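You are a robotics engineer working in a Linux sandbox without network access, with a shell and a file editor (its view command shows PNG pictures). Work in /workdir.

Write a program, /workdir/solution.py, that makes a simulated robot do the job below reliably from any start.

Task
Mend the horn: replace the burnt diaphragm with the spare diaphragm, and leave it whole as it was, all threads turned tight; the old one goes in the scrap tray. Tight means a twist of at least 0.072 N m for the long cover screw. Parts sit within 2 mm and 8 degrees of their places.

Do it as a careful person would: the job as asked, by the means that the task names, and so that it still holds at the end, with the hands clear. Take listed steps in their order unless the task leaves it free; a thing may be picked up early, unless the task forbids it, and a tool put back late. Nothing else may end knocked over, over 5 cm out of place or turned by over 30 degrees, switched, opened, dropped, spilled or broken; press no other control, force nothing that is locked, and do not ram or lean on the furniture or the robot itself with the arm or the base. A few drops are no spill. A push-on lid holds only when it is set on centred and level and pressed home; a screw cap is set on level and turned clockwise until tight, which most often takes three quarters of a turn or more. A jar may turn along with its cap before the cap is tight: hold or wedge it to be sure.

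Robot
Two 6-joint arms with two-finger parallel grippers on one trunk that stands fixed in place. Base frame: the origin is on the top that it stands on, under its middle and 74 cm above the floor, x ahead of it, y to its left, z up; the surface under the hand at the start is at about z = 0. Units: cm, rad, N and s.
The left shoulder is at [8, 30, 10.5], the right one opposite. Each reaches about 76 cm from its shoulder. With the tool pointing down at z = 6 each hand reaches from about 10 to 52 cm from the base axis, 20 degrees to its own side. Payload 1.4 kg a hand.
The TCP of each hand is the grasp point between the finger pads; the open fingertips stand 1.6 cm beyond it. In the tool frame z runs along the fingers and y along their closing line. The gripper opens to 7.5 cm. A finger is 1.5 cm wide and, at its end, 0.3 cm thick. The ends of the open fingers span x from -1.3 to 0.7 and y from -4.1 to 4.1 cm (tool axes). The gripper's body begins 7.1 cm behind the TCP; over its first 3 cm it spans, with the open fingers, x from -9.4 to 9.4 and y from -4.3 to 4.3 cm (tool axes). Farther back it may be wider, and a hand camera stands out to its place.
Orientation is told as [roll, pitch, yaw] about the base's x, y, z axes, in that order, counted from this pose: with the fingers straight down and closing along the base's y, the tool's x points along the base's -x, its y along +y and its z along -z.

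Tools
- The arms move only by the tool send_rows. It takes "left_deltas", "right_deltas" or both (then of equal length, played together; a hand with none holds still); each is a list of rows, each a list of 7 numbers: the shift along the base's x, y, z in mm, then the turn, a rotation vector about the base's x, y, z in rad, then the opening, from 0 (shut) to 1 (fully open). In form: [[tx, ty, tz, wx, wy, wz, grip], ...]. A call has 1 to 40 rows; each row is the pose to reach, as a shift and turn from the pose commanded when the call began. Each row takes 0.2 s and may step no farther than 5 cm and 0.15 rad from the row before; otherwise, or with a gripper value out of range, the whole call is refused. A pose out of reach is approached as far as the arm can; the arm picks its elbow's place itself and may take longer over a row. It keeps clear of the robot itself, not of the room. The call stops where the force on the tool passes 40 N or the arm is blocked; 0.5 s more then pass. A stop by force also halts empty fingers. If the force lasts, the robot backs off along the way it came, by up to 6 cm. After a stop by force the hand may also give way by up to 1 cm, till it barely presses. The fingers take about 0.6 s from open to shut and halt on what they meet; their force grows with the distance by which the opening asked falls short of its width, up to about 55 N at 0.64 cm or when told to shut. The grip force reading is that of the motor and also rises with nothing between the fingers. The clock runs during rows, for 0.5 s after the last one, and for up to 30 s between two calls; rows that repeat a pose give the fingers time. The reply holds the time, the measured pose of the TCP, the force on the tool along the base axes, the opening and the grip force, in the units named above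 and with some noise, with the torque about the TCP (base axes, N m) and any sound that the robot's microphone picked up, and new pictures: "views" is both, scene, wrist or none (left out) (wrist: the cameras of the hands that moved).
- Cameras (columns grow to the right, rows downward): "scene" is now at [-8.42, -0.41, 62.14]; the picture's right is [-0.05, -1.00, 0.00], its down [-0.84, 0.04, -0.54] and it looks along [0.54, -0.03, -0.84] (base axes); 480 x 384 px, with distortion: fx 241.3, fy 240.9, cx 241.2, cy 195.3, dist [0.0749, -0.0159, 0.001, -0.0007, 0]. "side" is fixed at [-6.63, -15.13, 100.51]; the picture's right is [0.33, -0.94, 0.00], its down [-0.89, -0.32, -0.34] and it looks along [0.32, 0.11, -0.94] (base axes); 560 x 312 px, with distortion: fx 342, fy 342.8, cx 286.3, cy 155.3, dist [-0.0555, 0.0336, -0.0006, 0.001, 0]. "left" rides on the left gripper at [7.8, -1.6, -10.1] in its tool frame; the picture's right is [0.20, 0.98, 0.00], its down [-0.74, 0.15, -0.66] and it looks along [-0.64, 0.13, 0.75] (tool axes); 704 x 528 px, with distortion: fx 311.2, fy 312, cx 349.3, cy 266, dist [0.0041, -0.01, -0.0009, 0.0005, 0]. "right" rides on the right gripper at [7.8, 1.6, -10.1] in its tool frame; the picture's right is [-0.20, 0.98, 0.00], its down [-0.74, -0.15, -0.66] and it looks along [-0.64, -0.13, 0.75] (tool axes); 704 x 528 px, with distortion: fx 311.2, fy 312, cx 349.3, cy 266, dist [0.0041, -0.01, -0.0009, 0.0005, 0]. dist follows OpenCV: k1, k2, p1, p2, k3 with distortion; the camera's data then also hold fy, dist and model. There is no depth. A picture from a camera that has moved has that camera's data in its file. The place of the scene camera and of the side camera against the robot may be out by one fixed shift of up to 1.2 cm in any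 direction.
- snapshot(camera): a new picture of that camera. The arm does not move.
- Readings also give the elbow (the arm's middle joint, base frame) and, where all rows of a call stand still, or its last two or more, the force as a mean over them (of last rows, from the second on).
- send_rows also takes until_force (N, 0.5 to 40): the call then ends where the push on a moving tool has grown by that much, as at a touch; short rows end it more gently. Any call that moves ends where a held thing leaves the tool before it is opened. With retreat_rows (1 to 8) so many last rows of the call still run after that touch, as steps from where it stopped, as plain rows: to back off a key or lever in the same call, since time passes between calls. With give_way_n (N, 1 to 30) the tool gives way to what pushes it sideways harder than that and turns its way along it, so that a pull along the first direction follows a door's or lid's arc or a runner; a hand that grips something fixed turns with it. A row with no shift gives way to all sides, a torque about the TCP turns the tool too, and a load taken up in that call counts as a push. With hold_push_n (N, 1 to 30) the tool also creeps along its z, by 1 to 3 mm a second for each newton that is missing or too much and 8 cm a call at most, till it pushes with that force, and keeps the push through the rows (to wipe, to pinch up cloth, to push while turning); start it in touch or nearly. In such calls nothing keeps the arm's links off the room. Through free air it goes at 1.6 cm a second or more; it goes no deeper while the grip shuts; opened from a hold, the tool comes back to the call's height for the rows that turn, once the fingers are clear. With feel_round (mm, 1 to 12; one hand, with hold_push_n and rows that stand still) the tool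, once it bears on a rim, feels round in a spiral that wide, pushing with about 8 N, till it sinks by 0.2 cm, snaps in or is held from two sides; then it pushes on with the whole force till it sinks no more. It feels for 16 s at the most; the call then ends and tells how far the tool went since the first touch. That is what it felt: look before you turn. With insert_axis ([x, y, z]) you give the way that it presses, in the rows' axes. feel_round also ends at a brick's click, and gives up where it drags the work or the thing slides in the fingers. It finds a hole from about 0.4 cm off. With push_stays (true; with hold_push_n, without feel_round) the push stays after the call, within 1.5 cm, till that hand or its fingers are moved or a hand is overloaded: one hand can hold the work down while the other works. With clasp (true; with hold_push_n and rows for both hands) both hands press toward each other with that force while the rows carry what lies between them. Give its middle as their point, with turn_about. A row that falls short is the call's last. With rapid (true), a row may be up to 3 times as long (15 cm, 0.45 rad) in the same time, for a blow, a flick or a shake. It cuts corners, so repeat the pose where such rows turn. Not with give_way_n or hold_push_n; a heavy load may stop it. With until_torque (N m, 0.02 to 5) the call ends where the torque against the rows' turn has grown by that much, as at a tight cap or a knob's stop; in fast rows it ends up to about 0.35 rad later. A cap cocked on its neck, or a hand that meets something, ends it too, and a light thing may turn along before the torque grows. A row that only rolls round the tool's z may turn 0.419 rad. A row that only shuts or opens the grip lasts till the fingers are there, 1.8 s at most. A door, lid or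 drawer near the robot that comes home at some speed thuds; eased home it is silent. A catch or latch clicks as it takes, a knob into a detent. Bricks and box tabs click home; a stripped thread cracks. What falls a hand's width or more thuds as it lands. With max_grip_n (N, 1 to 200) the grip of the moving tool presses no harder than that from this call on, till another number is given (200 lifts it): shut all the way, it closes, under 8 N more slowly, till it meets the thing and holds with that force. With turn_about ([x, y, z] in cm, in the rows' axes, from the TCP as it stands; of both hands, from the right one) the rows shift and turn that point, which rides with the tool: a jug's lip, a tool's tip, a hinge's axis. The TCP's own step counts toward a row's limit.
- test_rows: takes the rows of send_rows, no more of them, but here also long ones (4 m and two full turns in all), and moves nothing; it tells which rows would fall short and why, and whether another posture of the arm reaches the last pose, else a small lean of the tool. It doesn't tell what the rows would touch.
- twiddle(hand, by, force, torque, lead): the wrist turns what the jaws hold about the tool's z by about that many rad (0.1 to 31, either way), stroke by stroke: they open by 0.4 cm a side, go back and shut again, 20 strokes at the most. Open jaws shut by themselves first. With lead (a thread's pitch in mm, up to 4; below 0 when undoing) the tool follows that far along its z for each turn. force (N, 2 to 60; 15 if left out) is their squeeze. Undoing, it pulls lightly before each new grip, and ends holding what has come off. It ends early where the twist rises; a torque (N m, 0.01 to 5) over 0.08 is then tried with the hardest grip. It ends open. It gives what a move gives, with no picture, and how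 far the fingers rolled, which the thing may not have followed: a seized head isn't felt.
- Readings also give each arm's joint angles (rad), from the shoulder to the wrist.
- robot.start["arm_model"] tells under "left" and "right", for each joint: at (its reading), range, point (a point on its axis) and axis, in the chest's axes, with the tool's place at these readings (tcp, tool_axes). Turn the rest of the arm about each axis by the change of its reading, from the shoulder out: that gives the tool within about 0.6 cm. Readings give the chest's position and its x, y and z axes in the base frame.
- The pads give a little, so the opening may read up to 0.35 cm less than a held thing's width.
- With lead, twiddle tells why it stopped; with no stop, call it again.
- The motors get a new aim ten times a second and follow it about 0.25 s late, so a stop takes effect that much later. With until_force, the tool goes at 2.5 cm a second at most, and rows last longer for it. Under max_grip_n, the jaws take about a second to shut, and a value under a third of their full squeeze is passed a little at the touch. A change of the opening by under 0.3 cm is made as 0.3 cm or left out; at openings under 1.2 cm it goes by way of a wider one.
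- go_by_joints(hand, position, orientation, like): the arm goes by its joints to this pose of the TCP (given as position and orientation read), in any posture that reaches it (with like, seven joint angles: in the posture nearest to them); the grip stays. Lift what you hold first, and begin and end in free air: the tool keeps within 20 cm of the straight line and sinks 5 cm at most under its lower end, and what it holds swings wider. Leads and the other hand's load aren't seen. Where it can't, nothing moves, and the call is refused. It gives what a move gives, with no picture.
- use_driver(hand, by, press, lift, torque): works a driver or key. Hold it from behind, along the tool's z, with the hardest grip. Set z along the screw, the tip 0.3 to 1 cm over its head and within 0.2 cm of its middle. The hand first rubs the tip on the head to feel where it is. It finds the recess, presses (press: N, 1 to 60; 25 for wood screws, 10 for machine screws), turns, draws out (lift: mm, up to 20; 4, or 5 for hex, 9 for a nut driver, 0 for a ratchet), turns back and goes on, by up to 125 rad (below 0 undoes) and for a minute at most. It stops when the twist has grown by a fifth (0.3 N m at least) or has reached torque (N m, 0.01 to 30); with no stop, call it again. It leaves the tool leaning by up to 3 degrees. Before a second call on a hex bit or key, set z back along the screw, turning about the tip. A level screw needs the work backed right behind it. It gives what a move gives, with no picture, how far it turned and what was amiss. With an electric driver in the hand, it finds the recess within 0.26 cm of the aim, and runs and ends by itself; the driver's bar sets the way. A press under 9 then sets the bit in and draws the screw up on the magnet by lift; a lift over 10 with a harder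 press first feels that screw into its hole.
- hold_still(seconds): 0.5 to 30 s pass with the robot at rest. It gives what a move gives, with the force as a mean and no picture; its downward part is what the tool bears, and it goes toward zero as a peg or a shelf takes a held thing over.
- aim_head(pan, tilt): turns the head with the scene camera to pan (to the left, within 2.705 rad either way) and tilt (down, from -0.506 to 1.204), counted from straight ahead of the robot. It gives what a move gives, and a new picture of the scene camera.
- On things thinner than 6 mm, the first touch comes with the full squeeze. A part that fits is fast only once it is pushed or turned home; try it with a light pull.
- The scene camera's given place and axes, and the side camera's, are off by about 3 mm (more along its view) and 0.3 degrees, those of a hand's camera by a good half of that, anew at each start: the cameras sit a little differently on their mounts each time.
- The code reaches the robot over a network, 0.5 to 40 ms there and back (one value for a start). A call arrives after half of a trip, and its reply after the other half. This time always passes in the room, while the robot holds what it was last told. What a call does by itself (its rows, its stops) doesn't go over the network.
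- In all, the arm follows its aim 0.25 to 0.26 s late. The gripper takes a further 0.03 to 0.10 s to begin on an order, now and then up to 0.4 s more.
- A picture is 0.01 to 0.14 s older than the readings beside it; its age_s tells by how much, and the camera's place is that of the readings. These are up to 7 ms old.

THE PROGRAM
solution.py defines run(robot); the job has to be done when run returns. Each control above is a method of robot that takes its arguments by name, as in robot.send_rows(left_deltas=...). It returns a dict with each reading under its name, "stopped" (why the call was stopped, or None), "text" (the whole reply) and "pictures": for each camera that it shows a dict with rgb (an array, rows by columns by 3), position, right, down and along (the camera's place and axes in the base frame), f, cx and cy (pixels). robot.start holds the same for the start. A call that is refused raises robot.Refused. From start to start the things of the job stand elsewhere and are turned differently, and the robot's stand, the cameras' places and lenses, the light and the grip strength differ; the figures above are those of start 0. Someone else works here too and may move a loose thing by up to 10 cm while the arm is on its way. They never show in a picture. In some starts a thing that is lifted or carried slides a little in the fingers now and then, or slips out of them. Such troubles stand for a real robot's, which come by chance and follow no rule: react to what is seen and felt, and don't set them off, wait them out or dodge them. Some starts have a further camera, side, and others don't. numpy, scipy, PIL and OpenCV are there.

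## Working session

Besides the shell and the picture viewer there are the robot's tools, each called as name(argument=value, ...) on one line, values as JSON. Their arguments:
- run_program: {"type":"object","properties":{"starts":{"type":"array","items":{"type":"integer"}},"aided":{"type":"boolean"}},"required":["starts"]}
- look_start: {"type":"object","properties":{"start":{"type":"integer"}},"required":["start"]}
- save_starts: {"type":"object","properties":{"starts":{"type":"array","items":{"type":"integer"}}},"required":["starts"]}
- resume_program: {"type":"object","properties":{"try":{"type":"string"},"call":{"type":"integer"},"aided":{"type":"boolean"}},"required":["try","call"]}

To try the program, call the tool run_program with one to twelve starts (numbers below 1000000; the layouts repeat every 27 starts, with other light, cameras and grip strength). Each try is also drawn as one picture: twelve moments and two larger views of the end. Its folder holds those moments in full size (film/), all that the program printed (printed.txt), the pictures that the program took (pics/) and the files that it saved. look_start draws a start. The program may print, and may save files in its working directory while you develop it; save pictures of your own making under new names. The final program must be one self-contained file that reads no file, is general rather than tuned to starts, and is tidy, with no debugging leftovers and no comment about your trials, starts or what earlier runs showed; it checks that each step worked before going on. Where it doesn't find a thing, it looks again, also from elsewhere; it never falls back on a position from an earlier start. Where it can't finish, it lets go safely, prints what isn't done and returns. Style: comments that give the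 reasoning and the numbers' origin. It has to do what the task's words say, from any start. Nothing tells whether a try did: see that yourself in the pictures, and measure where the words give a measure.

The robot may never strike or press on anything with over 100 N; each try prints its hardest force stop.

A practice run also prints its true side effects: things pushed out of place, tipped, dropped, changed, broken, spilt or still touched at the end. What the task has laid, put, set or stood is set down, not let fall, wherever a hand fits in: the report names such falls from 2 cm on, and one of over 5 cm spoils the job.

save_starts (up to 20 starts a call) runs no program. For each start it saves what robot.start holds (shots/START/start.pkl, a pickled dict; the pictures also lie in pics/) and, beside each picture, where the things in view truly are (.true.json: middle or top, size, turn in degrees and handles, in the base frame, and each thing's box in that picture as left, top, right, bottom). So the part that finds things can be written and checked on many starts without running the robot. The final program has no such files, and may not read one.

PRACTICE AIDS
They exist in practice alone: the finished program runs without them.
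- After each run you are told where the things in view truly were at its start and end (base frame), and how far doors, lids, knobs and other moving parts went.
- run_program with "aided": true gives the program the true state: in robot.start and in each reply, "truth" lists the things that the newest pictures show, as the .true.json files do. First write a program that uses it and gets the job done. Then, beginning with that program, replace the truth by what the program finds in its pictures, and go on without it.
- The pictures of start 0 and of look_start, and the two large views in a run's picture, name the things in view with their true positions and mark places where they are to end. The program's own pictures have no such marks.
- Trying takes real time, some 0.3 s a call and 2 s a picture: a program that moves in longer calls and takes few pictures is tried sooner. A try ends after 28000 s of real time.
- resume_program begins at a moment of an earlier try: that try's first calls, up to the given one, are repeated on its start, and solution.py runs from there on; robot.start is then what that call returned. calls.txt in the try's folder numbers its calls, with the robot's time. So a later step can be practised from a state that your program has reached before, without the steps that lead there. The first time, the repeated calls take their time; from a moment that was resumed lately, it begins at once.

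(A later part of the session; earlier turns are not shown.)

run_program(starts=[200,201,202,203,204,205,206,207,208,209,210,220])

```text
start 200: the program ran to its end; ended at 788 s after 502 calls; force stops 0; side effects: none; picture: runs/072_start200/film.png
truly, at the start (base frame, cm): spare diaphragm middle [20.1, -10.7, 1.6], turned -167.0 degrees; blue driver cover middle [33.2, 5.0, 9.8], turned -90.0 degrees; scrap top [33.8, 33.0, 0.4], turned -90.0 degrees; scrap tray middle [33.8, 33.0, 1.5], turned -90.0 degrees; way bar (green end pushed in: it drives in; red: o middle [40.6, -23.9, 10.8], slid to -0.5 (shut -0.5, open 0.5); electric cross screwdriver middle [40.6, -24.3, 15.9], turned -12.0 degrees; electric cross screwdriver shaft middle [40.5, -24.4, 5.5], turned to 0.1 degrees (shut 0.0, open 360.0); spirit bottle middle [18.3, -23.0, 4.1], turned -91.0 degrees; tool block middle [44.6, -25.3, 3.5], turned -12.0 degrees; cross screwdriver middle [48.6, -26.2, 10.1], turned -12.0 degrees; screw block middle [21.8, 21.0, 1.3], turned -90.0 degrees; leaflet middle [57.8, 13.8, 13.3], turned -83.0 degrees; speaker horn middle [32.8, 5.0, 4.2], turned -90.0 degrees; pink packing pad middle [17.5, -12.4, 0.4], turned -121.0 degrees
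truly, at the end (base frame, cm): spare diaphragm middle [32.7, 4.9, 8.6], turned -89.0 degrees; blue driver cover middle [33.2, 4.9, 9.8], turned -90.0 degrees; long cover screw middle [36.8, 4.9, 9.0], turned -76.0 degrees; long cover screw middle [30.7, 8.5, 9.0], turned -165.0 degrees; long cover screw middle [30.6, 1.4, 9.0], turned 120.0 degrees; burnt diaphragm middle [34.6, 33.5, 1.2], turned -31.0 degrees; scrap top [33.8, 33.0, 0.4], turned -90.0 degrees; electric cross screwdriver middle [40.3, -24.5, 15.9], turned -11.0 degrees; way bar (green end pushed in: it drives in; red: o middle [40.3, -24.9, 10.9], slid to 0.5 (shut -0.5, open 0.5); spirit bottle middle [18.3, -23.0, 4.1], turned -91.0 degrees; screw block middle [21.8, 21.0, 1.3], turned -90.0 degrees; electric cross screwdriver shaft middle [40.4, -24.4, 5.5], turned to 8050.5 degrees (shut 0.0, open 360.0); scrap tray middle [33.8, 33.0, 1.5], turned -90.0 degrees; cross screwdriver middle [48.6, -26.2, 10.1], turned -12.0 degrees; tool block middle [44.6, -25.3, 3.5], turned -12.0 degrees; pink packing pad middle [17.4, -12.4, 0.4], turned -121.0 degrees
truly, parts that move: way bar (green end pushed in: it drives in; red: o slides from -5 (shut) to 5 (open) mm: -5 at the start, -5 to 5 on the way, 5 at the end; electric cross screwdriver shaft turns from 0 (shut) to 360 (open) degrees: 0.1 at the start, 0.1 to 13983.2 on the way, 8050.5 at the end

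start 201: the program ran to its end; ended at 905 s after 572 calls; force stops 0; side effects: hn horn was pushed out of place; hn pad was pushed out of place; picture: runs/072_start201/film.png
truly, at the start (base frame, cm): spare diaphragm middle [15.5, 0.4, 0.8], turned 167.0 degrees; blue driver cover middle [33.2, 5.0, 9.8], turned -90.0 degrees; scrap top [33.8, 33.0, 0.4], turned -90.0 degrees; way bar (green end pushed in: it drives in; red: o middle [37.8, -27.3, 10.8], slid to -0.5 (shut -0.5, open 0.5); scrap tray middle [33.8, 33.0, 1.5], turned -90.0 degrees; electric cross screwdriver middle [37.8, -27.7, 15.9], turned -16.0 degrees; tool block middle [41.6, -29.2, 3.5], turned -19.0 degrees; cross screwdriver middle [45.7, -30.6, 10.1], turned -19.0 degrees; spirit bottle middle [18.3, -23.0, 4.1], turned -91.0 degrees; screw block middle [21.8, 21.0, 1.3], turned -90.0 degrees; speaker horn middle [32.8, 5.0, 4.2], turned -90.0 degrees; pink packing pad middle [23.3, -13.0, 0.4], turned -90.0 degrees; leaflet middle [56.9, 3.8, 13.3], turned -105.0 degrees
truly, at the end (base frame, cm): spare diaphragm middle [26.5, 10.6, 0.8], turned 77.0 degrees; clamping ring middle [35.0, 3.2, 0.5], turned -177.0 degrees; blue driver cover middle [32.3, 8.0, 2.5], turned 116.0 degrees; long cover screw middle [20.5, -10.9, 0.3], turned -150.0 degrees; burnt diaphragm middle [33.9, 33.4, 1.2], turned -31.0 degrees; scrap top [33.8, 33.0, 0.4], turned -90.0 degrees; electric cross screwdriver middle [37.9, -27.6, 15.9], turned -14.0 degrees; way bar (green end pushed in: it drives in; red: o middle [37.6, -28.1, 10.9], slid to 0.5 (shut -0.5, open 0.5); spirit bottle middle [18.3, -23.0, 4.1], turned -91.0 degrees; electric cross screwdriver shaft middle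 [37.6, -27.7, 5.5], turned to 13336.6 degrees (shut 0.0, open 360.0); cross screwdriver middle [45.6, -30.5, 10.1], turned -19.0 degrees; tool block middle [41.5, -29.2, 3.5], turned -19.0 degrees; scrap tray middle [33.8, 33.0, 1.5], turned -90.0 degrees; screw block middle [21.8, 21.0, 1.3], turned -90.0 degrees; pink packing pad middle [18.2, -16.0, 0.4], turned -62.0 degrees; speaker horn middle [30.1, -6.4, 4.2], turned -172.0 degrees
truly, parts that move: way bar (green end pushed in: it drives in; red: o slides from -5 (shut) to 5 (open) mm: -5 at the start, -5 to 5 on the way, 5 at the end; electric cross screwdriver shaft turns from 0 (shut) to 360 (open) degrees: 0.1 at the start, 0.1 to 14303.1 on the way, 13336.6 at the end
Stopped: the horn is nowhere to be seen. Not done: tighten the cover screws; put the driver back; set the horn straight; take the hands away

start 202: the program ran to its end; ended at 790 s after 498 calls; force stops 0; side effects: none; picture: runs/072_start202/film.png
truly, at the start (base frame, cm): spare diaphragm middle [44.2, 11.7, 0.8], turned -68.0 degrees; blue driver cover middle [33.2, 5.0, 9.8], turned -90.0 degrees; scrap top [33.8, 33.0, 0.4], turned -90.0 degrees; scrap tray middle [33.8, 33.0, 1.5], turned -90.0 degrees; way bar (green end pushed in: it drives in; red: o middle [37.5, -20.2, 10.8], slid to -0.5 (shut -0.5, open 0.5); electric cross screwdriver middle [37.3, -20.7, 15.9], turned -31.0 degrees; cross screwdriver middle [44.4, -25.0, 10.1], turned -31.0 degrees; electric cross screwdriver shaft middle [37.2, -20.7, 5.5], turned to 0.1 degrees (shut 0.0, open 360.0); spirit bottle middle [18.3, -23.0, 4.1], turned -91.0 degrees; tool block middle [40.8, -22.9, 3.5], turned -31.0 degrees; screw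 block middle [21.8, 21.0, 1.3], turned -90.0 degrees; speaker horn middle [32.8, 5.0, 4.2], turned -90.0 degrees; pink packing pad middle [23.3, -13.0, 0.4], turned -90.0 degrees; leaflet middle [60.5, 7.9, 13.3], turned -91.0 degrees
truly, at the end (base frame, cm): spare diaphragm middle [32.8, 4.9, 8.6], turned -91.0 degrees; blue driver cover middle [33.2, 5.0, 9.8], turned -90.0 degrees; long cover screw middle [30.7, 8.5, 9.0], turned 67.0 degrees; long cover screw middle [30.7, 1.4, 9.0], turned -41.0 degrees; burnt diaphragm middle [33.1, 33.7, 1.2], turned -31.0 degrees; scrap top [33.8, 33.0, 0.4], turned -90.0 degrees; electric cross screwdriver middle [37.4, -20.5, 15.9], turned -31.0 degrees; way bar (green end pushed in: it drives in; red: o middle [37.1, -21.0, 10.9], slid to 0.5 (shut -0.5, open 0.5); spirit bottle middle [18.3, -23.0, 4.1], turned -91.0 degrees; cross screwdriver middle [44.4, -25.0, 10.1], turned -31.0 degrees; electric cross screwdriver shaft middle [37.2, -20.6, 5.5], turned to 8351.2 degrees (shut 0.0, open 360.0); screw block middle [21.8, 21.0, 1.3], turned -90.0 degrees; scrap tray middle [33.8, 33.0, 1.5], turned -90.0 degrees; tool block middle [40.9, -22.9, 3.5], turned -31.0 degrees; pink packing pad middle [23.3, -13.0, 0.4], turned -90.0 degrees; speaker horn middle [32.8, 5.0, 4.2], turned -90.0 degrees
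truly, parts that move: way bar (green end pushed in: it drives in; red: o slides from -5 (shut) to 5 (open) mm: -5 at the start, -5 to 5 on the way, 5 at the end; electric cross screwdriver shaft turns from 0 (shut) to 360 (open) degrees: 0.1 at the start, 0.1 to 14256.4 on the way, 8351.2 at the end

start 203: the program ran to its end; ended at 801 s after 515 calls; force stops 0; side effects: none; picture: runs/072_start203/film.png
truly, at the start (base frame, cm): spare diaphragm middle [34.8, -19.6, 0.8], turned 153.0 degrees; blue driver cover middle [33.2, -5.0, 9.8], turned -90.0 degrees; scrap top [33.8, 23.0, 0.4], turned -90.0 degrees; scrap tray middle [33.8, 23.0, 1.5], turned -90.0 degrees; way bar (green end pushed in: it drives in; red: o middle [38.9, -36.6, 10.8], slid to -0.5 (shut -0.5, open 0.5); electric cross screwdriver middle [38.7, -37.1, 15.9], turned -24.0 degrees; electric cross screwdriver shaft middle [38.6, -37.1, 5.5], turned to 0.1 degrees (shut 0.0, open 360.0); tool block middle [42.4, -38.9, 3.5], turned -24.0 degrees; pink packing pad middle [23.3, -23.0, 0.4], turned -90.0 degrees; cross screwdriver middle [46.2, -40.6, 10.1], turned -24.0 degrees; speaker horn middle [32.8, -5.0, 4.2], turned -90.0 degrees; spirit bottle middle [18.3, -33.0, 4.1], turned -91.0 degrees; screw block middle [21.8, 11.0, 1.3], turned -90.0 degrees; leaflet middle [58.5, -2.3, 13.3], turned -92.0 degrees
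truly, at the end (base frame, cm): spare diaphragm middle [32.7, -5.0, 8.6], turned -88.0 degrees; blue driver cover middle [33.2, -5.1, 9.8], turned -90.0 degrees; long cover screw middle [36.8, -5.1, 9.0], turned -46.0 degrees; long cover screw middle [30.7, -1.5, 9.0], turned -111.0 degrees; burnt diaphragm middle [33.8, 23.4, 1.2], turned -50.0 degrees; scrap top [33.9, 23.0, 0.4], turned -90.0 degrees; electric cross screwdriver middle [38.8, -37.1, 15.9], turned -24.0 degrees; way bar (green end pushed in: it drives in; red: o middle [38.5, -37.6, 10.9], slid to 0.5 (shut -0.5, open 0.5); spirit bottle middle [18.3, -33.0, 4.1], turned -91.0 degrees; electric cross screwdriver shaft middle [38.6, -37.1, 5.5], turned to 8472.7 degrees (shut 0.0, open 360.0); pink packing pad middle [23.3, -23.0, 0.4], turned -90.0 degrees; scrap tray middle [33.9, 23.0, 1.5], turned -90.0 degrees; cross screwdriver middle [46.2, -40.6, 10.1], turned -24.0 degrees; tool block middle [42.4, -38.9, 3.5], turned -24.0 degrees; screw block middle [21.8, 11.0, 1.3], turned -90.0 degrees; speaker horn middle [32.7, -5.1, 4.2], turned -90.0 degrees
truly, parts that move: way bar (green end pushed in: it drives in; red: o slides from -5 (shut) to 5 (open) mm: -5 at the start, -5 to 5 on the way, 5 at the end; electric cross screwdriver shaft turns from 0 (shut) to 360 (open) degrees: 0.1 at the start, 0.1 to 14357.6 on the way, 8472.7 at the end

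start 204: the program ran to its end; ended at 818 s after 524 calls; force stops 0; side effects: none; picture: runs/072_start204/film.png
truly, at the start (base frame, cm): spare diaphragm middle [37.9, -20.8, 0.8], turned -3.0 degrees; blue driver cover middle [33.2, -5.0, 9.8], turned -90.0 degrees; scrap top [33.8, 23.0, 0.4], turned -90.0 degrees; cross screwdriver middle [39.9, -33.6, 10.1], turned 7.0 degrees; scrap tray middle [33.8, 23.0, 1.5], turned -90.0 degrees; way bar (green end pushed in: it drives in; red: o middle [31.6, -34.3, 10.9], slid to -0.5 (shut -0.5, open 0.5); tool block middle [35.8, -34.2, 3.5], turned 7.0 degrees; electric cross screwdriver middle [31.8, -34.9, 15.9], turned 12.0 degrees; electric cross screwdriver shaft middle [31.6, -34.7, 5.5], turned to 0.1 degrees (shut 0.0, open 360.0); pink packing pad middle [23.3, -23.0, 0.4], turned -90.0 degrees; speaker horn middle [32.8, -5.0, 4.2], turned -90.0 degrees; leaflet middle [58.5, -14.3, 13.3], turned -87.0 degrees; spirit bottle middle [18.3, -33.0, 4.1], turned -91.0 degrees; screw block middle [21.8, 11.0, 1.3], turned -90.0 degrees
truly, at the end (base frame, cm): spare diaphragm middle [32.7, -5.0, 8.6], turned -90.0 degrees; blue driver cover middle [33.2, -5.0, 9.8], turned -91.0 degrees; long cover screw middle [36.8, -5.1, 9.0], turned -168.0 degrees; long cover screw middle [30.7, -1.5, 9.0], turned 133.0 degrees; long cover screw middle [30.6, -8.6, 9.0], turned -160.0 degrees; burnt diaphragm middle [34.2, 22.8, 1.2], turned -50.0 degrees; scrap top [33.8, 23.0, 0.4], turned -90.0 degrees; electric cross screwdriver middle [31.9, -34.9, 15.9], turned 12.0 degrees; way bar (green end pushed in: it drives in; red: o middle [31.9, -35.3, 10.8], slid to 0.5 (shut -0.5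, open 0.5); cross screwdriver middle [39.9, -33.7, 10.1], turned 7.0 degrees; electric cross screwdriver shaft middle [31.7, -34.7, 5.5], turned to 8356.7 degrees (shut 0.0, open 360.0); spirit bottle middle [18.3, -33.0, 4.1], turned -91.0 degrees; tool block middle [35.8, -34.2, 3.5], turned 7.0 degrees; pink packing pad middle [23.3, -23.0, 0.4], turned -90.0 degrees; scrap tray middle [33.8, 23.0, 1.5], turned -90.0 degrees; screw block middle [21.8, 11.0, 1.3], turned -90.0 degrees
truly, parts that move: way bar (green end pushed in: it drives in; red: o slides from -5 (shut) to 5 (open) mm: -5 at the start, -5 to 5 on the way, 5 at the end; electric cross screwdriver shaft turns from 0 (shut) to 360 (open) degrees: 0.1 at the start, 0.1 to 14246 on the way, 8356.7 at the end

start 205: the program ran to its end; ended at 803 s after 511 calls; force stops 0; side effects: none; picture: runs/072_start205/film.png
truly, at the start (base frame, cm): spare diaphragm middle [35.8, -28.8, 0.8], turned 104.0 degrees; blue driver cover middle [38.2, -10.0, 9.8], turned -90.0 degrees; scrap top [38.8, 18.0, 0.4], turned -90.0 degrees; scrap tray middle [38.8, 18.0, 1.5], turned -90.0 degrees; pink packing pad middle [28.3, -28.0, 0.4], turned -90.0 degrees; cross screwdriver middle [44.9, -45.7, 10.1], turned 10.0 degrees; way bar (green end pushed in: it drives in; red: o middle [36.6, -46.5, 10.8], slid to -0.5 (shut -0.5, open 0.5); electric cross screwdriver middle [36.7, -47.0, 15.9], turned 10.0 degrees; tool block middle [40.8, -46.4, 3.5], turned 10.0 degrees; electric cross screwdriver shaft middle [36.7, -47.1, 5.5], turned to 0.1 degrees (shut 0.0, open 360.0); spirit bottle middle [23.3, -38.0, 4.1], turned -91.0 degrees; speaker horn middle [37.8, -10.0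, 4.2], turned -90.0 degrees; screw block middle [26.8, 6.0, 1.3], turned -90.0 degrees; leaflet middle [65.6, -8.9, 13.3], turned -97.0 degrees
truly, at the end (base frame, cm): spare diaphragm middle [37.4, -10.1, 8.6], turned -92.0 degrees; blue driver cover middle [37.8, -10.1, 9.8], turned -92.0 degrees; long cover screw middle [41.5, -10.3, 9.0], turned -101.0 degrees; long cover screw middle [35.5, -6.5, 9.0], turned 5.0 degrees; long cover screw middle [35.2, -13.6, 9.0], turned 165.0 degrees; burnt diaphragm middle [39.2, 18.0, 1.2], turned -56.0 degrees; scrap top [38.8, 18.0, 0.4], turned -90.0 degrees; electric cross screwdriver middle [36.5, -47.2, 15.9], turned 11.0 degrees; spirit bottle middle [23.3, -38.0, 4.1], turned -91.0 degrees; way bar (green end pushed in: it drives in; red: o middle [36.6, -47.7, 10.9], slid to 0.5 (shut -0.5, open 0.5); pink packing pad middle [28.3, -28.0, 0.4], turned -90.0 degrees; cross screwdriver middle [44.9, -45.8, 10.1], turned 10.0 degrees; scrap tray middle [38.8, 18.0, 1.5], turned -90.0 degrees; electric cross screwdriver shaft middle [36.6, -47.2, 5.5], turned to 7611.0 degrees (shut 0.0, open 360.0); screw block middle [26.8, 6.0, 1.3], turned -90.0 degrees; speaker horn middle [37.4, -10.1, 4.2], turned -92.0 degrees
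truly, parts that move: way bar (green end pushed in: it drives in; red: o slides from -5 (shut) to 5 (open) mm: -5 at the start, -5 to 5 on the way, 5 at the end; electric cross screwdriver shaft turns from 0 (shut) to 360 (open) degrees: 0.1 at the start, 0.1 to 13492.9 on the way, 7611 at the end

start 206: the program ran to its end; ended at 975 s after 617 calls; force stops 0; side effects: hn block was pushed out of place; picture: runs/072_start206/film.png
truly, at the start (base frame, cm): spare diaphragm middle [37.7, -33.1, 0.8], turned 106.0 degrees; blue driver cover middle [33.2, -15.0, 9.8], turned -90.0 degrees; scrap top [33.8, 13.0, 0.4], turned -90.0 degrees; cross screwdriver middle [42.2, -44.4, 10.1], turned 18.0 degrees; way bar (green end pushed in: it drives in; red: o middle [34.1, -46.4, 10.8], slid to -0.5 (shut -0.5, open 0.5); speaker horn middle [32.8, -15.0, 4.2], turned -90.0 degrees; tool block middle [38.3, -45.7, 3.5], turned 18.0 degrees; electric cross screwdriver middle [34.3, -46.9, 15.9], turned 18.0 degrees; electric cross screwdriver shaft middle [34.3, -46.9, 5.5], turned to 0.1 degrees (shut 0.0, open 360.0); pink packing pad middle [23.3, -33.0, 0.4], turned -90.0 degrees; scrap tray middle [33.8, 13.0, 1.5], turned -90.0 degrees; leaflet middle [62.2, -20.2, 13.3], turned -89.0 degrees; spirit bottle middle [18.3, -43.0, 4.1], turned -91.0 degrees; screw block middle [21.8, 1.0, 1.3], turned -90.0 degrees
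truly, at the end (base frame, cm): spare diaphragm middle [32.3, -15.9, 8.6], turned -105.0 degrees; blue driver cover middle [32.8, -16.0, 9.8], turned -104.0 degrees; long cover screw middle [36.3, -16.9, 9.0], turned 35.0 degrees; long cover screw middle [31.1, -12.0, 9.0], turned -42.0 degrees; long cover screw middle [29.4, -18.9, 9.0], turned -79.0 degrees; burnt diaphragm middle [34.2, 13.2, 1.2], turned -61.0 degrees; scrap top [34.2, 13.1, 0.4], turned -89.0 degrees; electric cross screwdriver middle [34.6, -47.2, 15.9], turned 18.0 degrees; way bar (green end pushed in: it drives in; red: o middle [34.6, -47.6, 10.8], slid to 0.5 (shut -0.5, open 0.5); cross screwdriver middle [42.2, -44.4, 10.1], turned 18.0 degrees; spirit bottle middle [18.3, -43.0, 4.1], turned -91.0 degrees; pink packing pad middle [19.1, -34.9, 0.4], turned -61.0 degrees; speaker horn middle [32.3, -15.9, 4.2], turned -104.0 degrees; electric cross screwdriver shaft middle [34.3, -47.0, 5.5], turned to 8389.2 degrees (shut 0.0, open 360.0); tool block middle [38.3, -45.7, 3.5], turned 18.0 degrees; screw block middle [25.7, 9.7, 1.3], turned -89.0 degrees
truly, parts that move: way bar (green end pushed in: it drives in; red: o slides from -5 (shut) to 5 (open) mm: -5 at the start, -5 to 5 on the way, 5 at the end; electric cross screwdriver shaft turns from 0 (shut) to 360 (open) degrees: 0.1 at the start, 0.1 to 14740.5 on the way, 8389.2 at the end
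the cover slipped out of the left hand; looking for it

start 207: the program ran to its end; ended at 974 s after 690 calls; force stops 0; side effects: none; picture: runs/072_start207/film.png
truly, at the start (base frame, cm): spare diaphragm middle [16.3, -18.8, 1.6], turned -102.0 degrees; blue driver cover middle [33.2, -5.0, 9.8], turned -90.0 degrees; scrap top [33.8, 23.0, 0.4], turned -90.0 degrees; scrap tray middle [33.8, 23.0, 1.5], turned -90.0 degrees; way bar (green end pushed in: it drives in; red: o middle [39.7, -37.6, 10.8], slid to -0.5 (shut -0.5, open 0.5); electric cross screwdriver middle [39.5, -38.0, 15.9], turned -22.0 degrees; electric cross screwdriver shaft middle [39.4, -38.1, 5.5], turned to 0.1 degrees (shut 0.0, open 360.0); speaker horn middle [32.8, -5.0, 4.2], turned -90.0 degrees; tool block middle [43.3, -39.7, 3.5], turned -22.0 degrees; cross screwdriver middle [47.2, -41.2, 10.1], turned -22.0 degrees; spirit bottle middle [18.3, -33.0, 4.1], turned -91.0 degrees; pink packing pad middle [14.8, -15.7, 0.4], turned -113.0 degrees; screw block middle [21.8, 11.0, 1.3], turned -90.0 degrees; leaflet middle [57.8, 2.1, 13.3], turned -82.0 degrees
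truly, at the end (base frame, cm): spare diaphragm middle [32.7, -5.0, 8.6], turned -90.0 degrees; blue driver cover middle [33.2, -5.1, 9.8], turned -90.0 degrees; long cover screw middle [36.8, -5.1, 9.0], turned -75.0 degrees; long cover screw middle [30.7, -1.5, 9.0], turned -74.0 degrees; burnt diaphragm middle [34.0, 23.1, 1.2], turned -49.0 degrees; scrap top [33.9, 23.0, 0.4], turned -90.0 degrees; electric cross screwdriver middle [39.6, -38.4, 15.9], turned -22.0 degrees; way bar (green end pushed in: it drives in; red: o middle [39.3, -38.7, 10.8], slid to 0.5 (shut -0.5, open 0.5); spirit bottle middle [18.3, -33.0, 4.1], turned -91.0 degrees; scrap tray middle [33.9, 23.0, 1.5], turned -90.0 degrees; electric cross screwdriver shaft middle [39.4, -38.1, 5.5], turned to 7503.6 degrees (shut 0.0, open 360.0); cross screwdriver middle [47.1, -41.2, 10.1], turned -22.0 degrees; screw block middle [21.8, 11.0, 1.3], turned -90.0 degrees; pink packing pad middle [14.8, -15.7, 0.4], turned -113.0 degrees; tool block middle [43.3, -39.7, 3.5], turned -22.0 degrees; speaker horn middle [32.7, -5.0, 4.2], turned -91.0 degrees
truly, parts that move: way bar (green end pushed in: it drives in; red: o slides from -5 (shut) to 5 (open) mm: -5 at the start, -5 to 5 on the way, 5 at the end; electric cross screwdriver shaft turns from 0 (shut) to 360 (open) degrees: 0.1 at the start, 0.1 to 13412.9 on the way, 7503.6 at the end
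the ring slipped out of the left hand; looking for it

start 208: the program ran to its end; ended at 908 s after 641 calls; force stops 0; side effects: none; picture: runs/072_start208/film.png
truly, at the start (base frame, cm): spare diaphragm middle [17.8, -15.3, 0.8], turned 49.0 degrees; blue driver cover middle [38.2, -10.0, 9.8], turned -90.0 degrees; scrap top [38.8, 18.0, 0.4], turned -90.0 degrees; scrap tray middle [38.8, 18.0, 1.5], turned -90.0 degrees; pink packing pad middle [28.3, -28.0, 0.4], turned -90.0 degrees; way bar (green end pushed in: it drives in; red: o middle [39.3, -46.9, 10.8], slid to -0.5 (shut -0.5, open 0.5); cross screwdriver middle [47.5, -45.6, 10.1], turned 13.0 degrees; electric cross screwdriver middle [39.5, -47.3, 15.9], turned 13.0 degrees; electric cross screwdriver shaft middle [39.4, -47.4, 5.5], turned to 0.1 degrees (shut 0.0, open 360.0); tool block middle [43.5, -46.5, 3.5], turned 13.0 degrees; spirit bottle middle [23.3, -38.0, 4.1], turned -91.0 degrees; speaker horn middle [37.8, -10.0, 4.2], turned -90.0 degrees; screw block middle [26.8, 6.0, 1.3], turned -90.0 degrees; leaflet middle [60.5, -3.6, 13.3], turned -83.0 degrees
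truly, at the end (base frame, cm): spare diaphragm middle [37.6, -10.0, 8.6], turned -90.0 degrees; blue driver cover middle [38.0, -10.0, 9.8], turned -92.0 degrees; long cover screw middle [41.7, -10.1, 9.0], turned 150.0 degrees; long cover screw middle [35.7, -6.4, 9.0], turned 2.0 degrees; long cover screw middle [35.5, -13.5, 9.0], turned 37.0 degrees; burnt diaphragm middle [38.7, 18.2, 1.2], turned -58.0 degrees; scrap top [38.8, 18.0, 0.4], turned -90.0 degrees; spirit bottle middle [23.3, -38.0, 4.1], turned -91.0 degrees; electric cross screwdriver middle [39.6, -47.6, 15.9], turned 13.0 degrees; pink packing pad middle [28.3, -28.0, 0.4], turned -90.0 degrees; way bar (green end pushed in: it drives in; red: o middle [39.6, -48.0, 10.8], slid to 0.5 (shut -0.5, open 0.5); scrap tray middle [38.8, 18.0, 1.5], turned -90.0 degrees; cross screwdriver middle [47.5, -45.6, 10.1], turned 13.0 degrees; electric cross screwdriver shaft middle [39.4, -47.5, 5.5], turned to 7788.6 degrees (shut 0.0, open 360.0); speaker horn middle [37.6, -10.0, 4.2], turned -92.0 degrees; screw block middle [26.8, 6.0, 1.3], turned -90.0 degrees
truly, parts that move: way bar (green end pushed in: it drives in; red: o slides from -5 (shut) to 5 (open) mm: -5 at the start, -5 to 5 on the way, 5 at the end; electric cross screwdriver shaft turns from 0 (shut) to 360 (open) degrees: 0.1 at the start, 0.1 to 13619 on the way, 7788.6 at the end

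start 209: the program ran to its end; ended at 926 s after 597 calls; force stops 0; side effects: none; picture: runs/072_start209/film.png
truly, at the start (base frame, cm): spare diaphragm middle [28.4, -26.1, 1.6], turned -121.0 degrees; blue driver cover middle [28.2, -10.0, 9.8], turned -90.0 degrees; scrap top [28.8, 18.0, 0.4], turned -90.0 degrees; way bar (green end pushed in: it drives in; red: o middle [32.8, -41.6, 10.8], slid to -0.5 (shut -0.5, open 0.5); electric cross screwdriver middle [32.6, -42.0, 15.9], turned -29.0 degrees; pink packing pad middle [29.7, -28.4, 0.4], turned -117.0 degrees; electric cross screwdriver shaft middle [32.5, -42.0, 5.5], turned to 0.1 degrees (shut 0.0, open 360.0); cross screwdriver middle [39.8, -46.2, 10.1], turned -29.0 degrees; tool block middle [36.2, -44.1, 3.5], turned -29.0 degrees; scrap tray middle [28.8, 18.0, 1.5], turned -90.0 degrees; speaker horn middle [27.8, -10.0, 4.2], turned -90.0 degrees; leaflet middle [52.2, -7.2, 13.3], turned -81.0 degrees; spirit bottle middle [13.3, -38.0, 4.1], turned -91.0 degrees; screw block middle [16.8, 6.0, 1.3], turned -90.0 degrees
truly, at the end (base frame, cm): spare diaphragm middle [27.5, -10.1, 8.6], turned -93.0 degrees; blue driver cover middle [28.0, -10.1, 9.8], turned -92.0 degrees; long cover screw middle [31.5, -10.3, 9.0], turned -54.0 degrees; long cover screw middle [25.6, -6.5, 9.0], turned 72.0 degrees; burnt diaphragm middle [29.2, 17.9, 1.2], turned -57.0 degrees; scrap top [29.0, 17.9, 0.4], turned -90.0 degrees; electric cross screwdriver middle [32.3, -42.3, 15.9], turned -29.0 degrees; way bar (green end pushed in: it drives in; red: o middle [32.1, -42.6, 10.8], slid to 0.5 (shut -0.5, open 0.5); electric cross screwdriver shaft middle [32.4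, -42.0, 5.5], turned to 8563.9 degrees (shut 0.0, open 360.0); pink packing pad middle [29.7, -28.4, 0.4], turned -117.0 degrees; spirit bottle middle [13.3, -38.0, 4.1], turned -91.0 degrees; cross screwdriver middle [39.8, -46.2, 10.1], turned -29.0 degrees; tool block middle [36.2, -44.1, 3.5], turned -29.0 degrees; scrap tray middle [29.0, 17.9, 1.5], turned -90.0 degrees; speaker horn middle [27.5, -10.2, 4.2], turned -93.0 degrees; screw block middle [16.8, 6.0, 1.3], turned -90.0 degrees
truly, parts that move: way bar (green end pushed in: it drives in; red: o slides from -5 (shut) to 5 (open) mm: -5 at the start, -5 to 5 on the way, 5 at the end; electric cross screwdriver shaft turns from 0 (shut) to 360 (open) degrees: 0.1 at the start, 0.1 to 14444.8 on the way, 8563.9 at the end
the ring slipped out of the left hand; looking for it
the ring slipped out of the left hand; looking for it

start 210: the program ran to its end; ended at 787 s after 508 calls; force stops 0; side effects: none; picture: runs/072_start210/film.png
truly, at the start (base frame, cm): spare diaphragm middle [19.5, -12.7, 0.8], turned -147.0 degrees; blue driver cover middle [38.2, -10.0, 9.8], turned -90.0 degrees; long cover screw middle [41.9, -10.0, 9.0], turned -90.0 degrees; long cover screw middle [35.8, -13.6, 9.0], turned -90.0 degrees; scrap top [38.8, 18.0, 0.4], turned -90.0 degrees; way bar (green end pushed in: it drives in; red: o middle [41.7, -33.0, 10.8], slid to -0.5 (shut -0.5, open 0.5); electric cross screwdriver middle [41.6, -33.4, 15.9], turned -20.0 degrees; electric cross screwdriver shaft middle [41.5, -33.5, 5.5], turned to 0.1 degrees (shut 0.0, open 360.0); speaker horn middle [37.8, -10.0, 4.2], turned -90.0 degrees; scrap tray middle [38.8, 18.0, 1.5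], turned -90.0 degrees; tool block middle [45.4, -34.9, 3.5], turned -20.0 degrees; pink packing pad middle [28.3, -28.0, 0.4], turned -90.0 degrees; cross screwdriver middle [49.3, -36.3, 10.1], turned -20.0 degrees; spirit bottle middle [23.3, -38.0, 4.1], turned -91.0 degrees; screw block middle [26.8, 6.0, 1.3], turned -90.0 degrees; leaflet middle [68.2, -10.0, 13.3], turned -90.0 degrees
truly, at the end (base frame, cm): spare diaphragm middle [37.7, -10.0, 8.6], turned -90.0 degrees; blue driver cover middle [38.1, -10.1, 9.8], turned -90.0 degrees; long cover screw middle [41.8, -10.1, 9.0], turned 165.0 degrees; long cover screw middle [35.7, -6.5, 9.0], turned -10.0 degrees; long cover screw middle [35.6, -13.6, 9.0], turned 89.0 degrees; burnt diaphragm middle [38.8, 18.2, 1.2], turned -58.0 degrees; scrap top [38.8, 18.0, 0.4], turned -90.0 degrees; electric cross screwdriver middle [41.6, -33.7, 15.9], turned -19.0 degrees; way bar (green end pushed in: it drives in; red: o middle [41.4, -34.1, 10.8], slid to 0.5 (shut -0.5, open 0.5); spirit bottle middle [23.3, -38.0, 4.1], turned -91.0 degrees; pink packing pad middle [28.3, -28.0, 0.4], turned -90.0 degrees; electric cross screwdriver shaft middle [41.4, -33.5, 5.5], turned to 6965.4 degrees (shut 0.0, open 360.0); cross screwdriver middle [49.3, -36.3, 10.1], turned -20.0 degrees; scrap tray middle [38.8, 18.0, 1.5], turned -90.0 degrees; tool block middle [45.4, -35.0, 3.5], turned -20.0 degrees; speaker horn middle [37.7, -10.1, 4.2], turned -91.0 degrees
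truly, parts that move: way bar (green end pushed in: it drives in; red: o slides from -5 (shut) to 5 (open) mm: -5 at the start, -5 to 5 on the way, 5 at the end; electric cross screwdriver shaft turns from 0 (shut) to 360 (open) degrees: 0.1 at the start, 0.1 to 12934.8 on the way, 6965.4 at the end

start 220: the program ran to its end; ended at 899 s after 561 calls; force stops 0; side effects: none; picture: runs/072_start220/film.png
truly, at the start (base frame, cm): spare diaphragm middle [14.6, -21.0, 0.8], turned 101.0 degrees; blue driver cover middle [28.2, -15.0, 9.8], turned -90.0 degrees; long cover screw middle [31.9, -15.0, 9.0], turned -90.0 degrees; scrap top [28.8, 13.0, 0.4], turned -90.0 degrees; leaflet middle [51.2, -16.9, 13.3], turned -97.0 degrees; speaker horn middle [27.8, -15.0, 4.2], turned -90.0 degrees; scrap tray middle [28.8, 13.0, 1.5], turned -90.0 degrees; cross screwdriver middle [42.1, -45.2, 10.1], turned -4.0 degrees; electric cross screwdriver middle [33.9, -44.6, 15.9], turned -4.0 degrees; tool block middle [38.0, -44.9, 3.5], turned -4.0 degrees; pink packing pad middle [18.3, -33.0, 0.4], turned -90.0 degrees; spirit bottle middle [13.3, -43.0, 4.1], turned -91.0 degrees; screw block middle [16.8, 1.0, 1.3], turned -90.0 degrees
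truly, at the end (base frame, cm): spare diaphragm middle [27.5, -15.2, 8.6], turned -92.0 degrees; blue driver cover middle [28.0, -15.2, 9.8], turned -93.0 degrees; long cover screw middle [31.6, -15.3, 9.0], turned 16.0 degrees; long cover screw middle [25.6, -11.5, 9.0], turned 8.0 degrees; long cover screw middle [25.3, -18.6, 9.0], turned -154.0 degrees; burnt diaphragm middle [29.0, 12.9, 1.2], turned -65.0 degrees; scrap top [28.8, 13.0, 0.4], turned -90.0 degrees; electric cross screwdriver middle [34.0, -44.7, 15.9], turned -3.0 degrees; way bar (green end pushed in: it drives in; red: o middle [33.8, -45.2, 10.9], slid to 0.5 (shut -0.5, open 0.5); pink packing pad middle [18.3, -33.0, 0.4], turned -90.0 degrees; speaker horn middle [27.5, -15.2, 4.2], turned -92.0 degrees; electric cross screwdriver shaft middle [33.8, -44.7, 5.5], turned to 9405.0 degrees (shut 0.0, open 360.0); cross screwdriver middle [42.1, -45.2, 10.1], turned -3.0 degrees; spirit bottle middle [13.3, -43.0, 4.1], turned -91.0 degrees; tool block middle [38.0, -44.9, 3.5], turned -3.0 degrees; scrap tray middle [28.8, 13.0, 1.5], turned -90.0 degrees
truly, parts that move: way bar (green end pushed in: it drives in; red: o slides from -5 (shut) to 5 (open) mm: -5 at the start, -5 to 5 on the way, 5 at the end; electric cross screwdriver shaft turns from 0 (shut) to 360 (open) degrees: 0.1 at the start, 0.1 to 15380.8 on the way, 9405 at the end
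```

View /workdir/runs/072_start201/film.png

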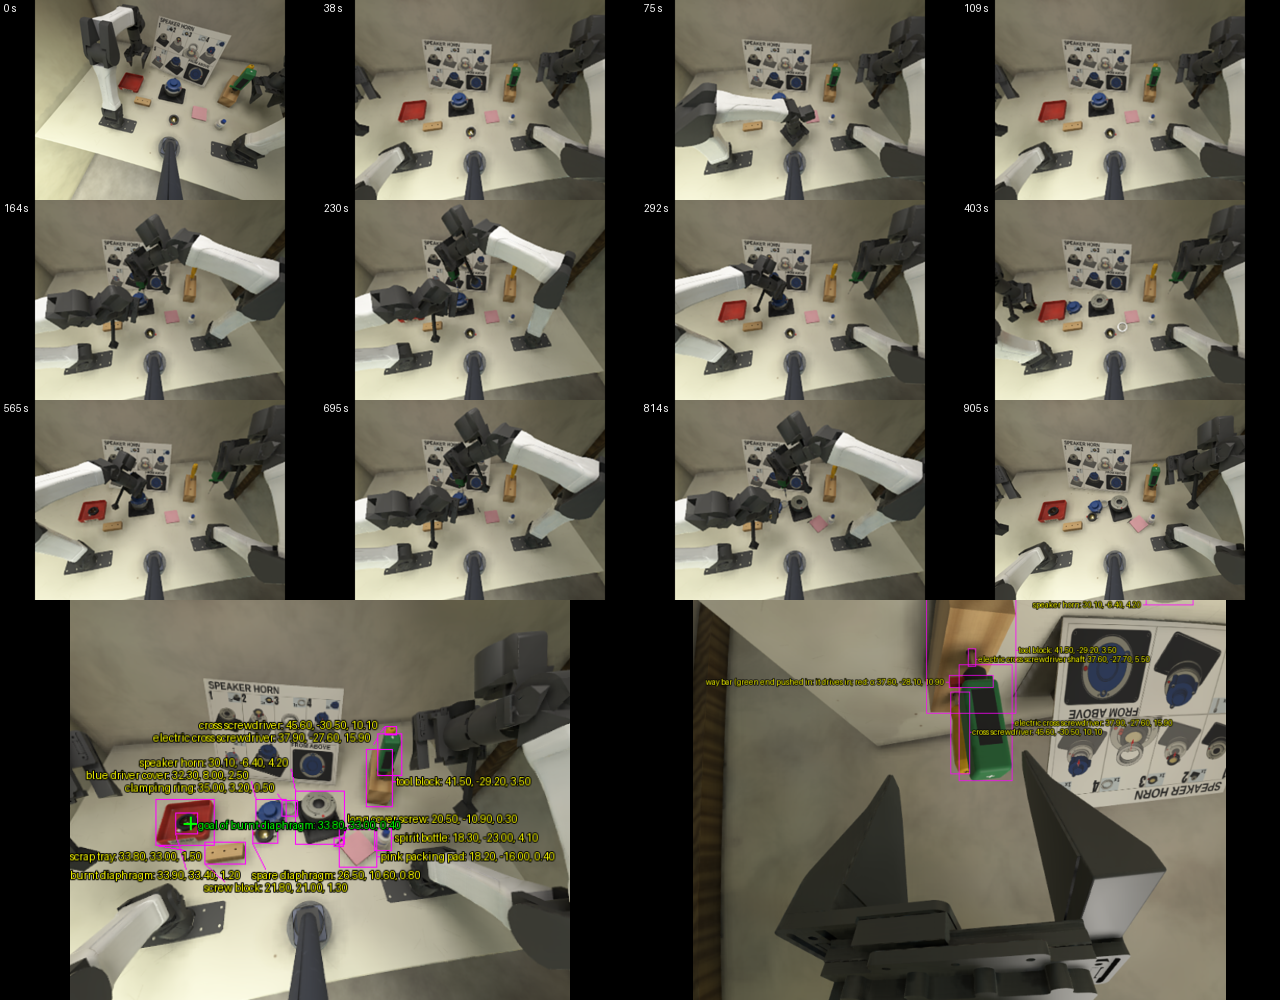

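```bash
cd /workdir; ls runs/072_start201 runs/072_start201/film; ls runs/072_start201/pics | wc -l; ls runs/072_start201/pics | tail -5; head -3 runs/072_start201/calls.txt | cut -c1-200; sed -n '405,470p' runs/072_start201/calls.txt | cut -c1-110
```

```text
runs/072_start201:
calls.txt
film
film.png
pics
printed.txt
solution.py

runs/072_start201/film:
00_0s.png
01_38s.png
02_75s.png
03_109s.png
04_164s.png
05_230s.png
06_292s.png
07_403s.png
08_565s.png
09_695s.png
10_814s.png
11_905s.png
304
606_right.png
607_right.json
607_right.png
609_right.json
609_right.png
1 1.6 s send_rows
2 6.2 s send_rows
3 7.3 s send_rows
405 662.3 s send_rows
406 663.0 s send_rows
407 664.9 s send_rows
408 665.6 s send_rows
409 666.5 s send_rows
410 668.4 s send_rows
411 673.1 s send_rows
412 673.9 s send_rows
413 675.0 s send_rows
414 676.0 s send_rows
415 676.9 s send_rows
416 677.8 s send_rows
417 678.7 s send_rows
418 679.7 s send_rows
419 680.6 s send_rows
420 681.3 s send_rows
421 682.6 s send_rows
422 683.5 s send_rows
423 684.5 s send_rows
424 685.6 s send_rows
425 686.3 s send_rows
426 687.6 s send_rows
427 689.3 s send_rows
428 690.2 s send_rows
429 691.2 s send_rows
430 691.9 s send_rows
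431 693.7 s send_rows
432 694.5 s send_rows
433 695.4 s send_rows
434 697.3 s send_rows
435 702.0 s send_rows
436 702.7 s send_rows
437 703.9 s send_rows
438 704.8 s send_rows
439 705.7 s send_rows
440 706.7 s send_rows
441 707.4 s send_rows
442 708.9 s send_rows
443 709.8 s send_rows
444 710.7 s send_rows
445 711.8 s send_rows
446 712.6 s send_rows
447 713.9 s send_rows
448 715.6 s send_rows
449 716.5 s send_rows
450 717.4 s send_rows
451 718.2 s send_rows
452 720.0 s send_rows
453 720.7 s send_rows
454 721.6 s send_rows
455 723.5 s send_rows
456 728.3 s send_rows
457 729.0 s send_rows
458 730.2 s send_rows
459 731.1 s send_rows
460 731.8 s send_rows
461 733.1 s send_rows
462 734.0 s send_rows
463 735.0 s send_rows
464 736.1 s send_rows
465 736.8 s send_rows
466 737.9 s send_rows
467 738.8 s send_rows
468 739.8 s send_rows
469 740.7 s send_rows
470 741.6 s send_rows
```

```bash
cd /workdir; cat dev/mont.py | head -20; ls runs/072_start201/pics/*.png | xargs -n1 basename | awk -F_ '$1>330' | tr '\n' ' '; cat runs/072_start201/pics/607_right.json | head -c 600
```

```text
import cv2,sys,numpy as np
# usage: mont.py out cols scale rot(0/1) files...   file may be path:x0,y0,x1,y1
out,cols,sc,rot=sys.argv[1],int(sys.argv[2]),float(sys.argv[3]),int(sys.argv[4])
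ims=[]
for f in sys.argv[5:]:
    p=f.split(':'); im=cv2.imread(p[0])
    if len(p)>1:
        x0,y0,x1,y1=map(int,p[1].split(',')); im=im[y0:y1,x0:x1]
    if rot: im=im[::-1,::-1]
    im=cv2.resize(im,None,fx=sc,fy=sc,interpolation=cv2.INTER_CUBIC if sc>1 else cv2.INTER_AREA)
    cv2.putText(im,p[0].split('/')[-1][:-4],(4,14),0,.5,(0,255,255),1)
    ims.append(im)
h=max(i.shape[0] for i in ims);w=max(i.shape[1] for i in ims)
rows=(len(ims)+cols-1)//cols
M=np.zeros((rows*h,cols*w,3),np.uint8)
for k,i in enumerate(ims): M[k//cols*h:k//cols*h+i.shape[0],k%cols*w:k%cols*w+i.shape[1]]=i
cv2.imwrite(out,M)
331_left.png 334_left.png 336_left.png 338_left.png 346_left.png 349_left.png 351_left.png 353_left.png 356_left.png 365_left.png 368_left.png 373_left.png 375_left.png 377_left.png 384_left.png 386_left.png 388_left.png 391_left.png 397_left.png 401_left.png 405_right.png 406_right.png 410_left.png 415_left.png 423_right.png 424_right.png 429_left.png 432_right.png 434_left.png 437_left.png 443_left.png 448_left.png 454_left.png 456_right.png 457_left.png 460_left.png 468_left.png 473_left.png 478_left.png 480_right.png 481_left.png 485_left.png 490_left.png 495_left.png 500_left.png 502_right.png 503_left.png 506_left.png 509_left.png 515_left.png 532_left.png 537_left.png 539_right.png 540_left.png 543_left.png 551_left.png 556_left.png 561_left.png 563_right.png 564_left.png 567_left.png 569_left.png 574_left.png 579_left.png 585_left.png 587_right.png 588_left.png 591_left.png 593_left.png 596_scene.png 598_left.png 600_left.png 602_left.png 606_right.png 607_right.png 609_right.png {"position": [34.27, -12.33, 23.63], "right": [0.704, 0.6898, 0.1691], "down": [0.2083, -0.4281, 0.8794], "along": [0.679, -0.5838, -0.445], "f": 311.2, "cx": 349.3, "cy": 266.0, "fy": 312.0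, "dist": [0.0041, -0.01, -0.0009, 0.0005, 0], "model": "radial", "age_s": 0.031}
```

```bash
cd /workdir; P=runs/072_start201/pics; python dev/mont.py v/a.png 4 0.55 1 $(for n in 401 443 448 454 468 473 485 490 495 509 515 532; do echo $P/${n}_left.png; done)
```

```text
(no output)
```

View /workdir/v/a.png

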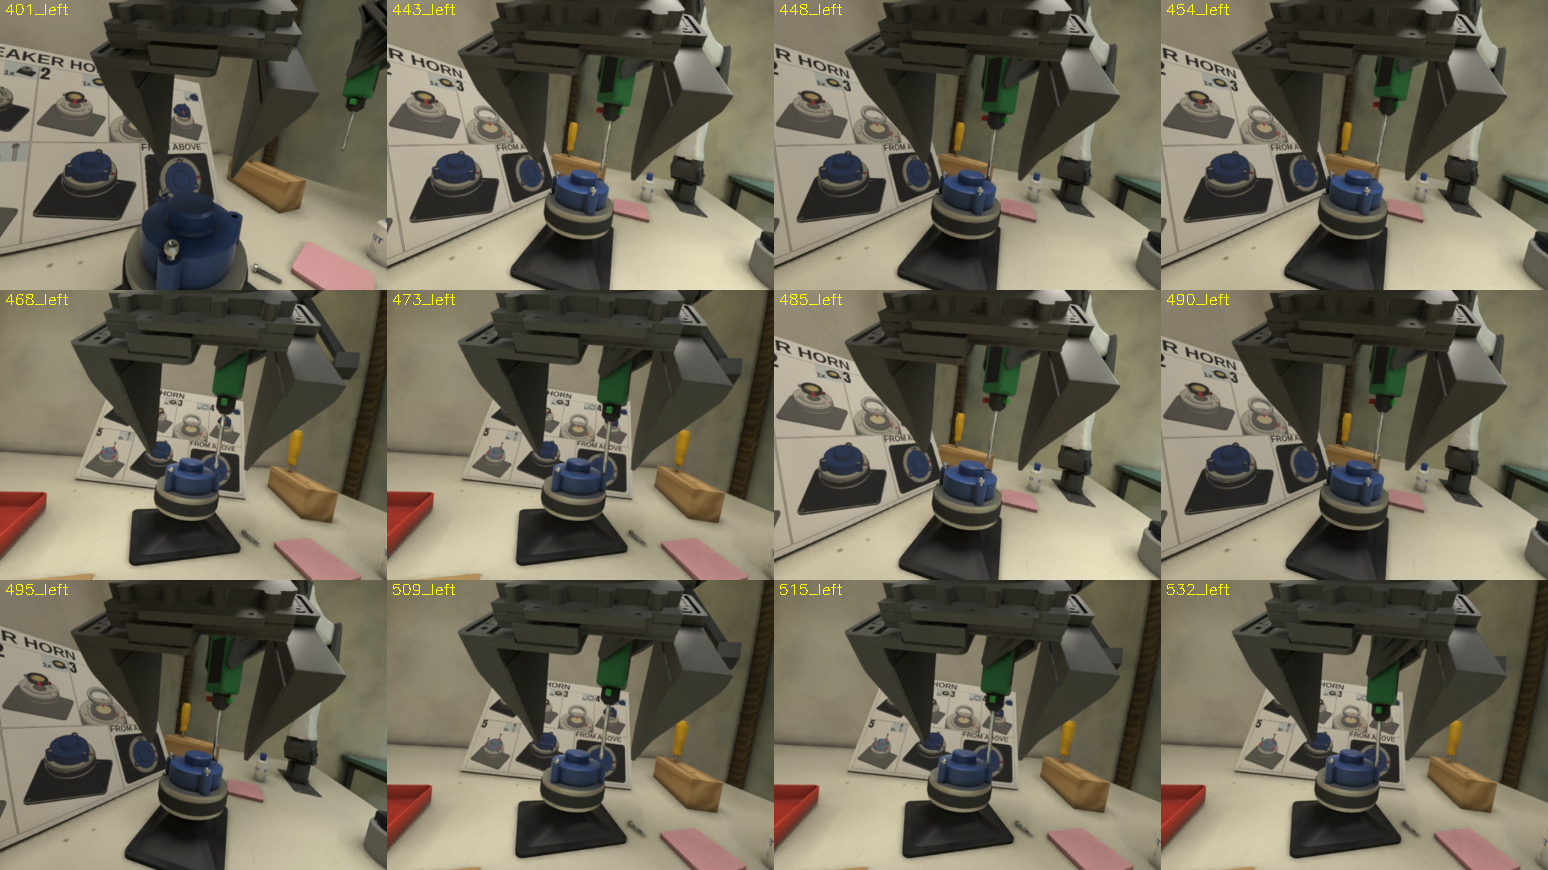

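```bash
cd /workdir; P=runs/072_start201/pics; python dev/mont.py v/a.png 4 0.55 1 $(for n in 368 375 377 384 386 388 391 397; do echo $P/${n}_left.png; done)
```

```text
(no output)
```

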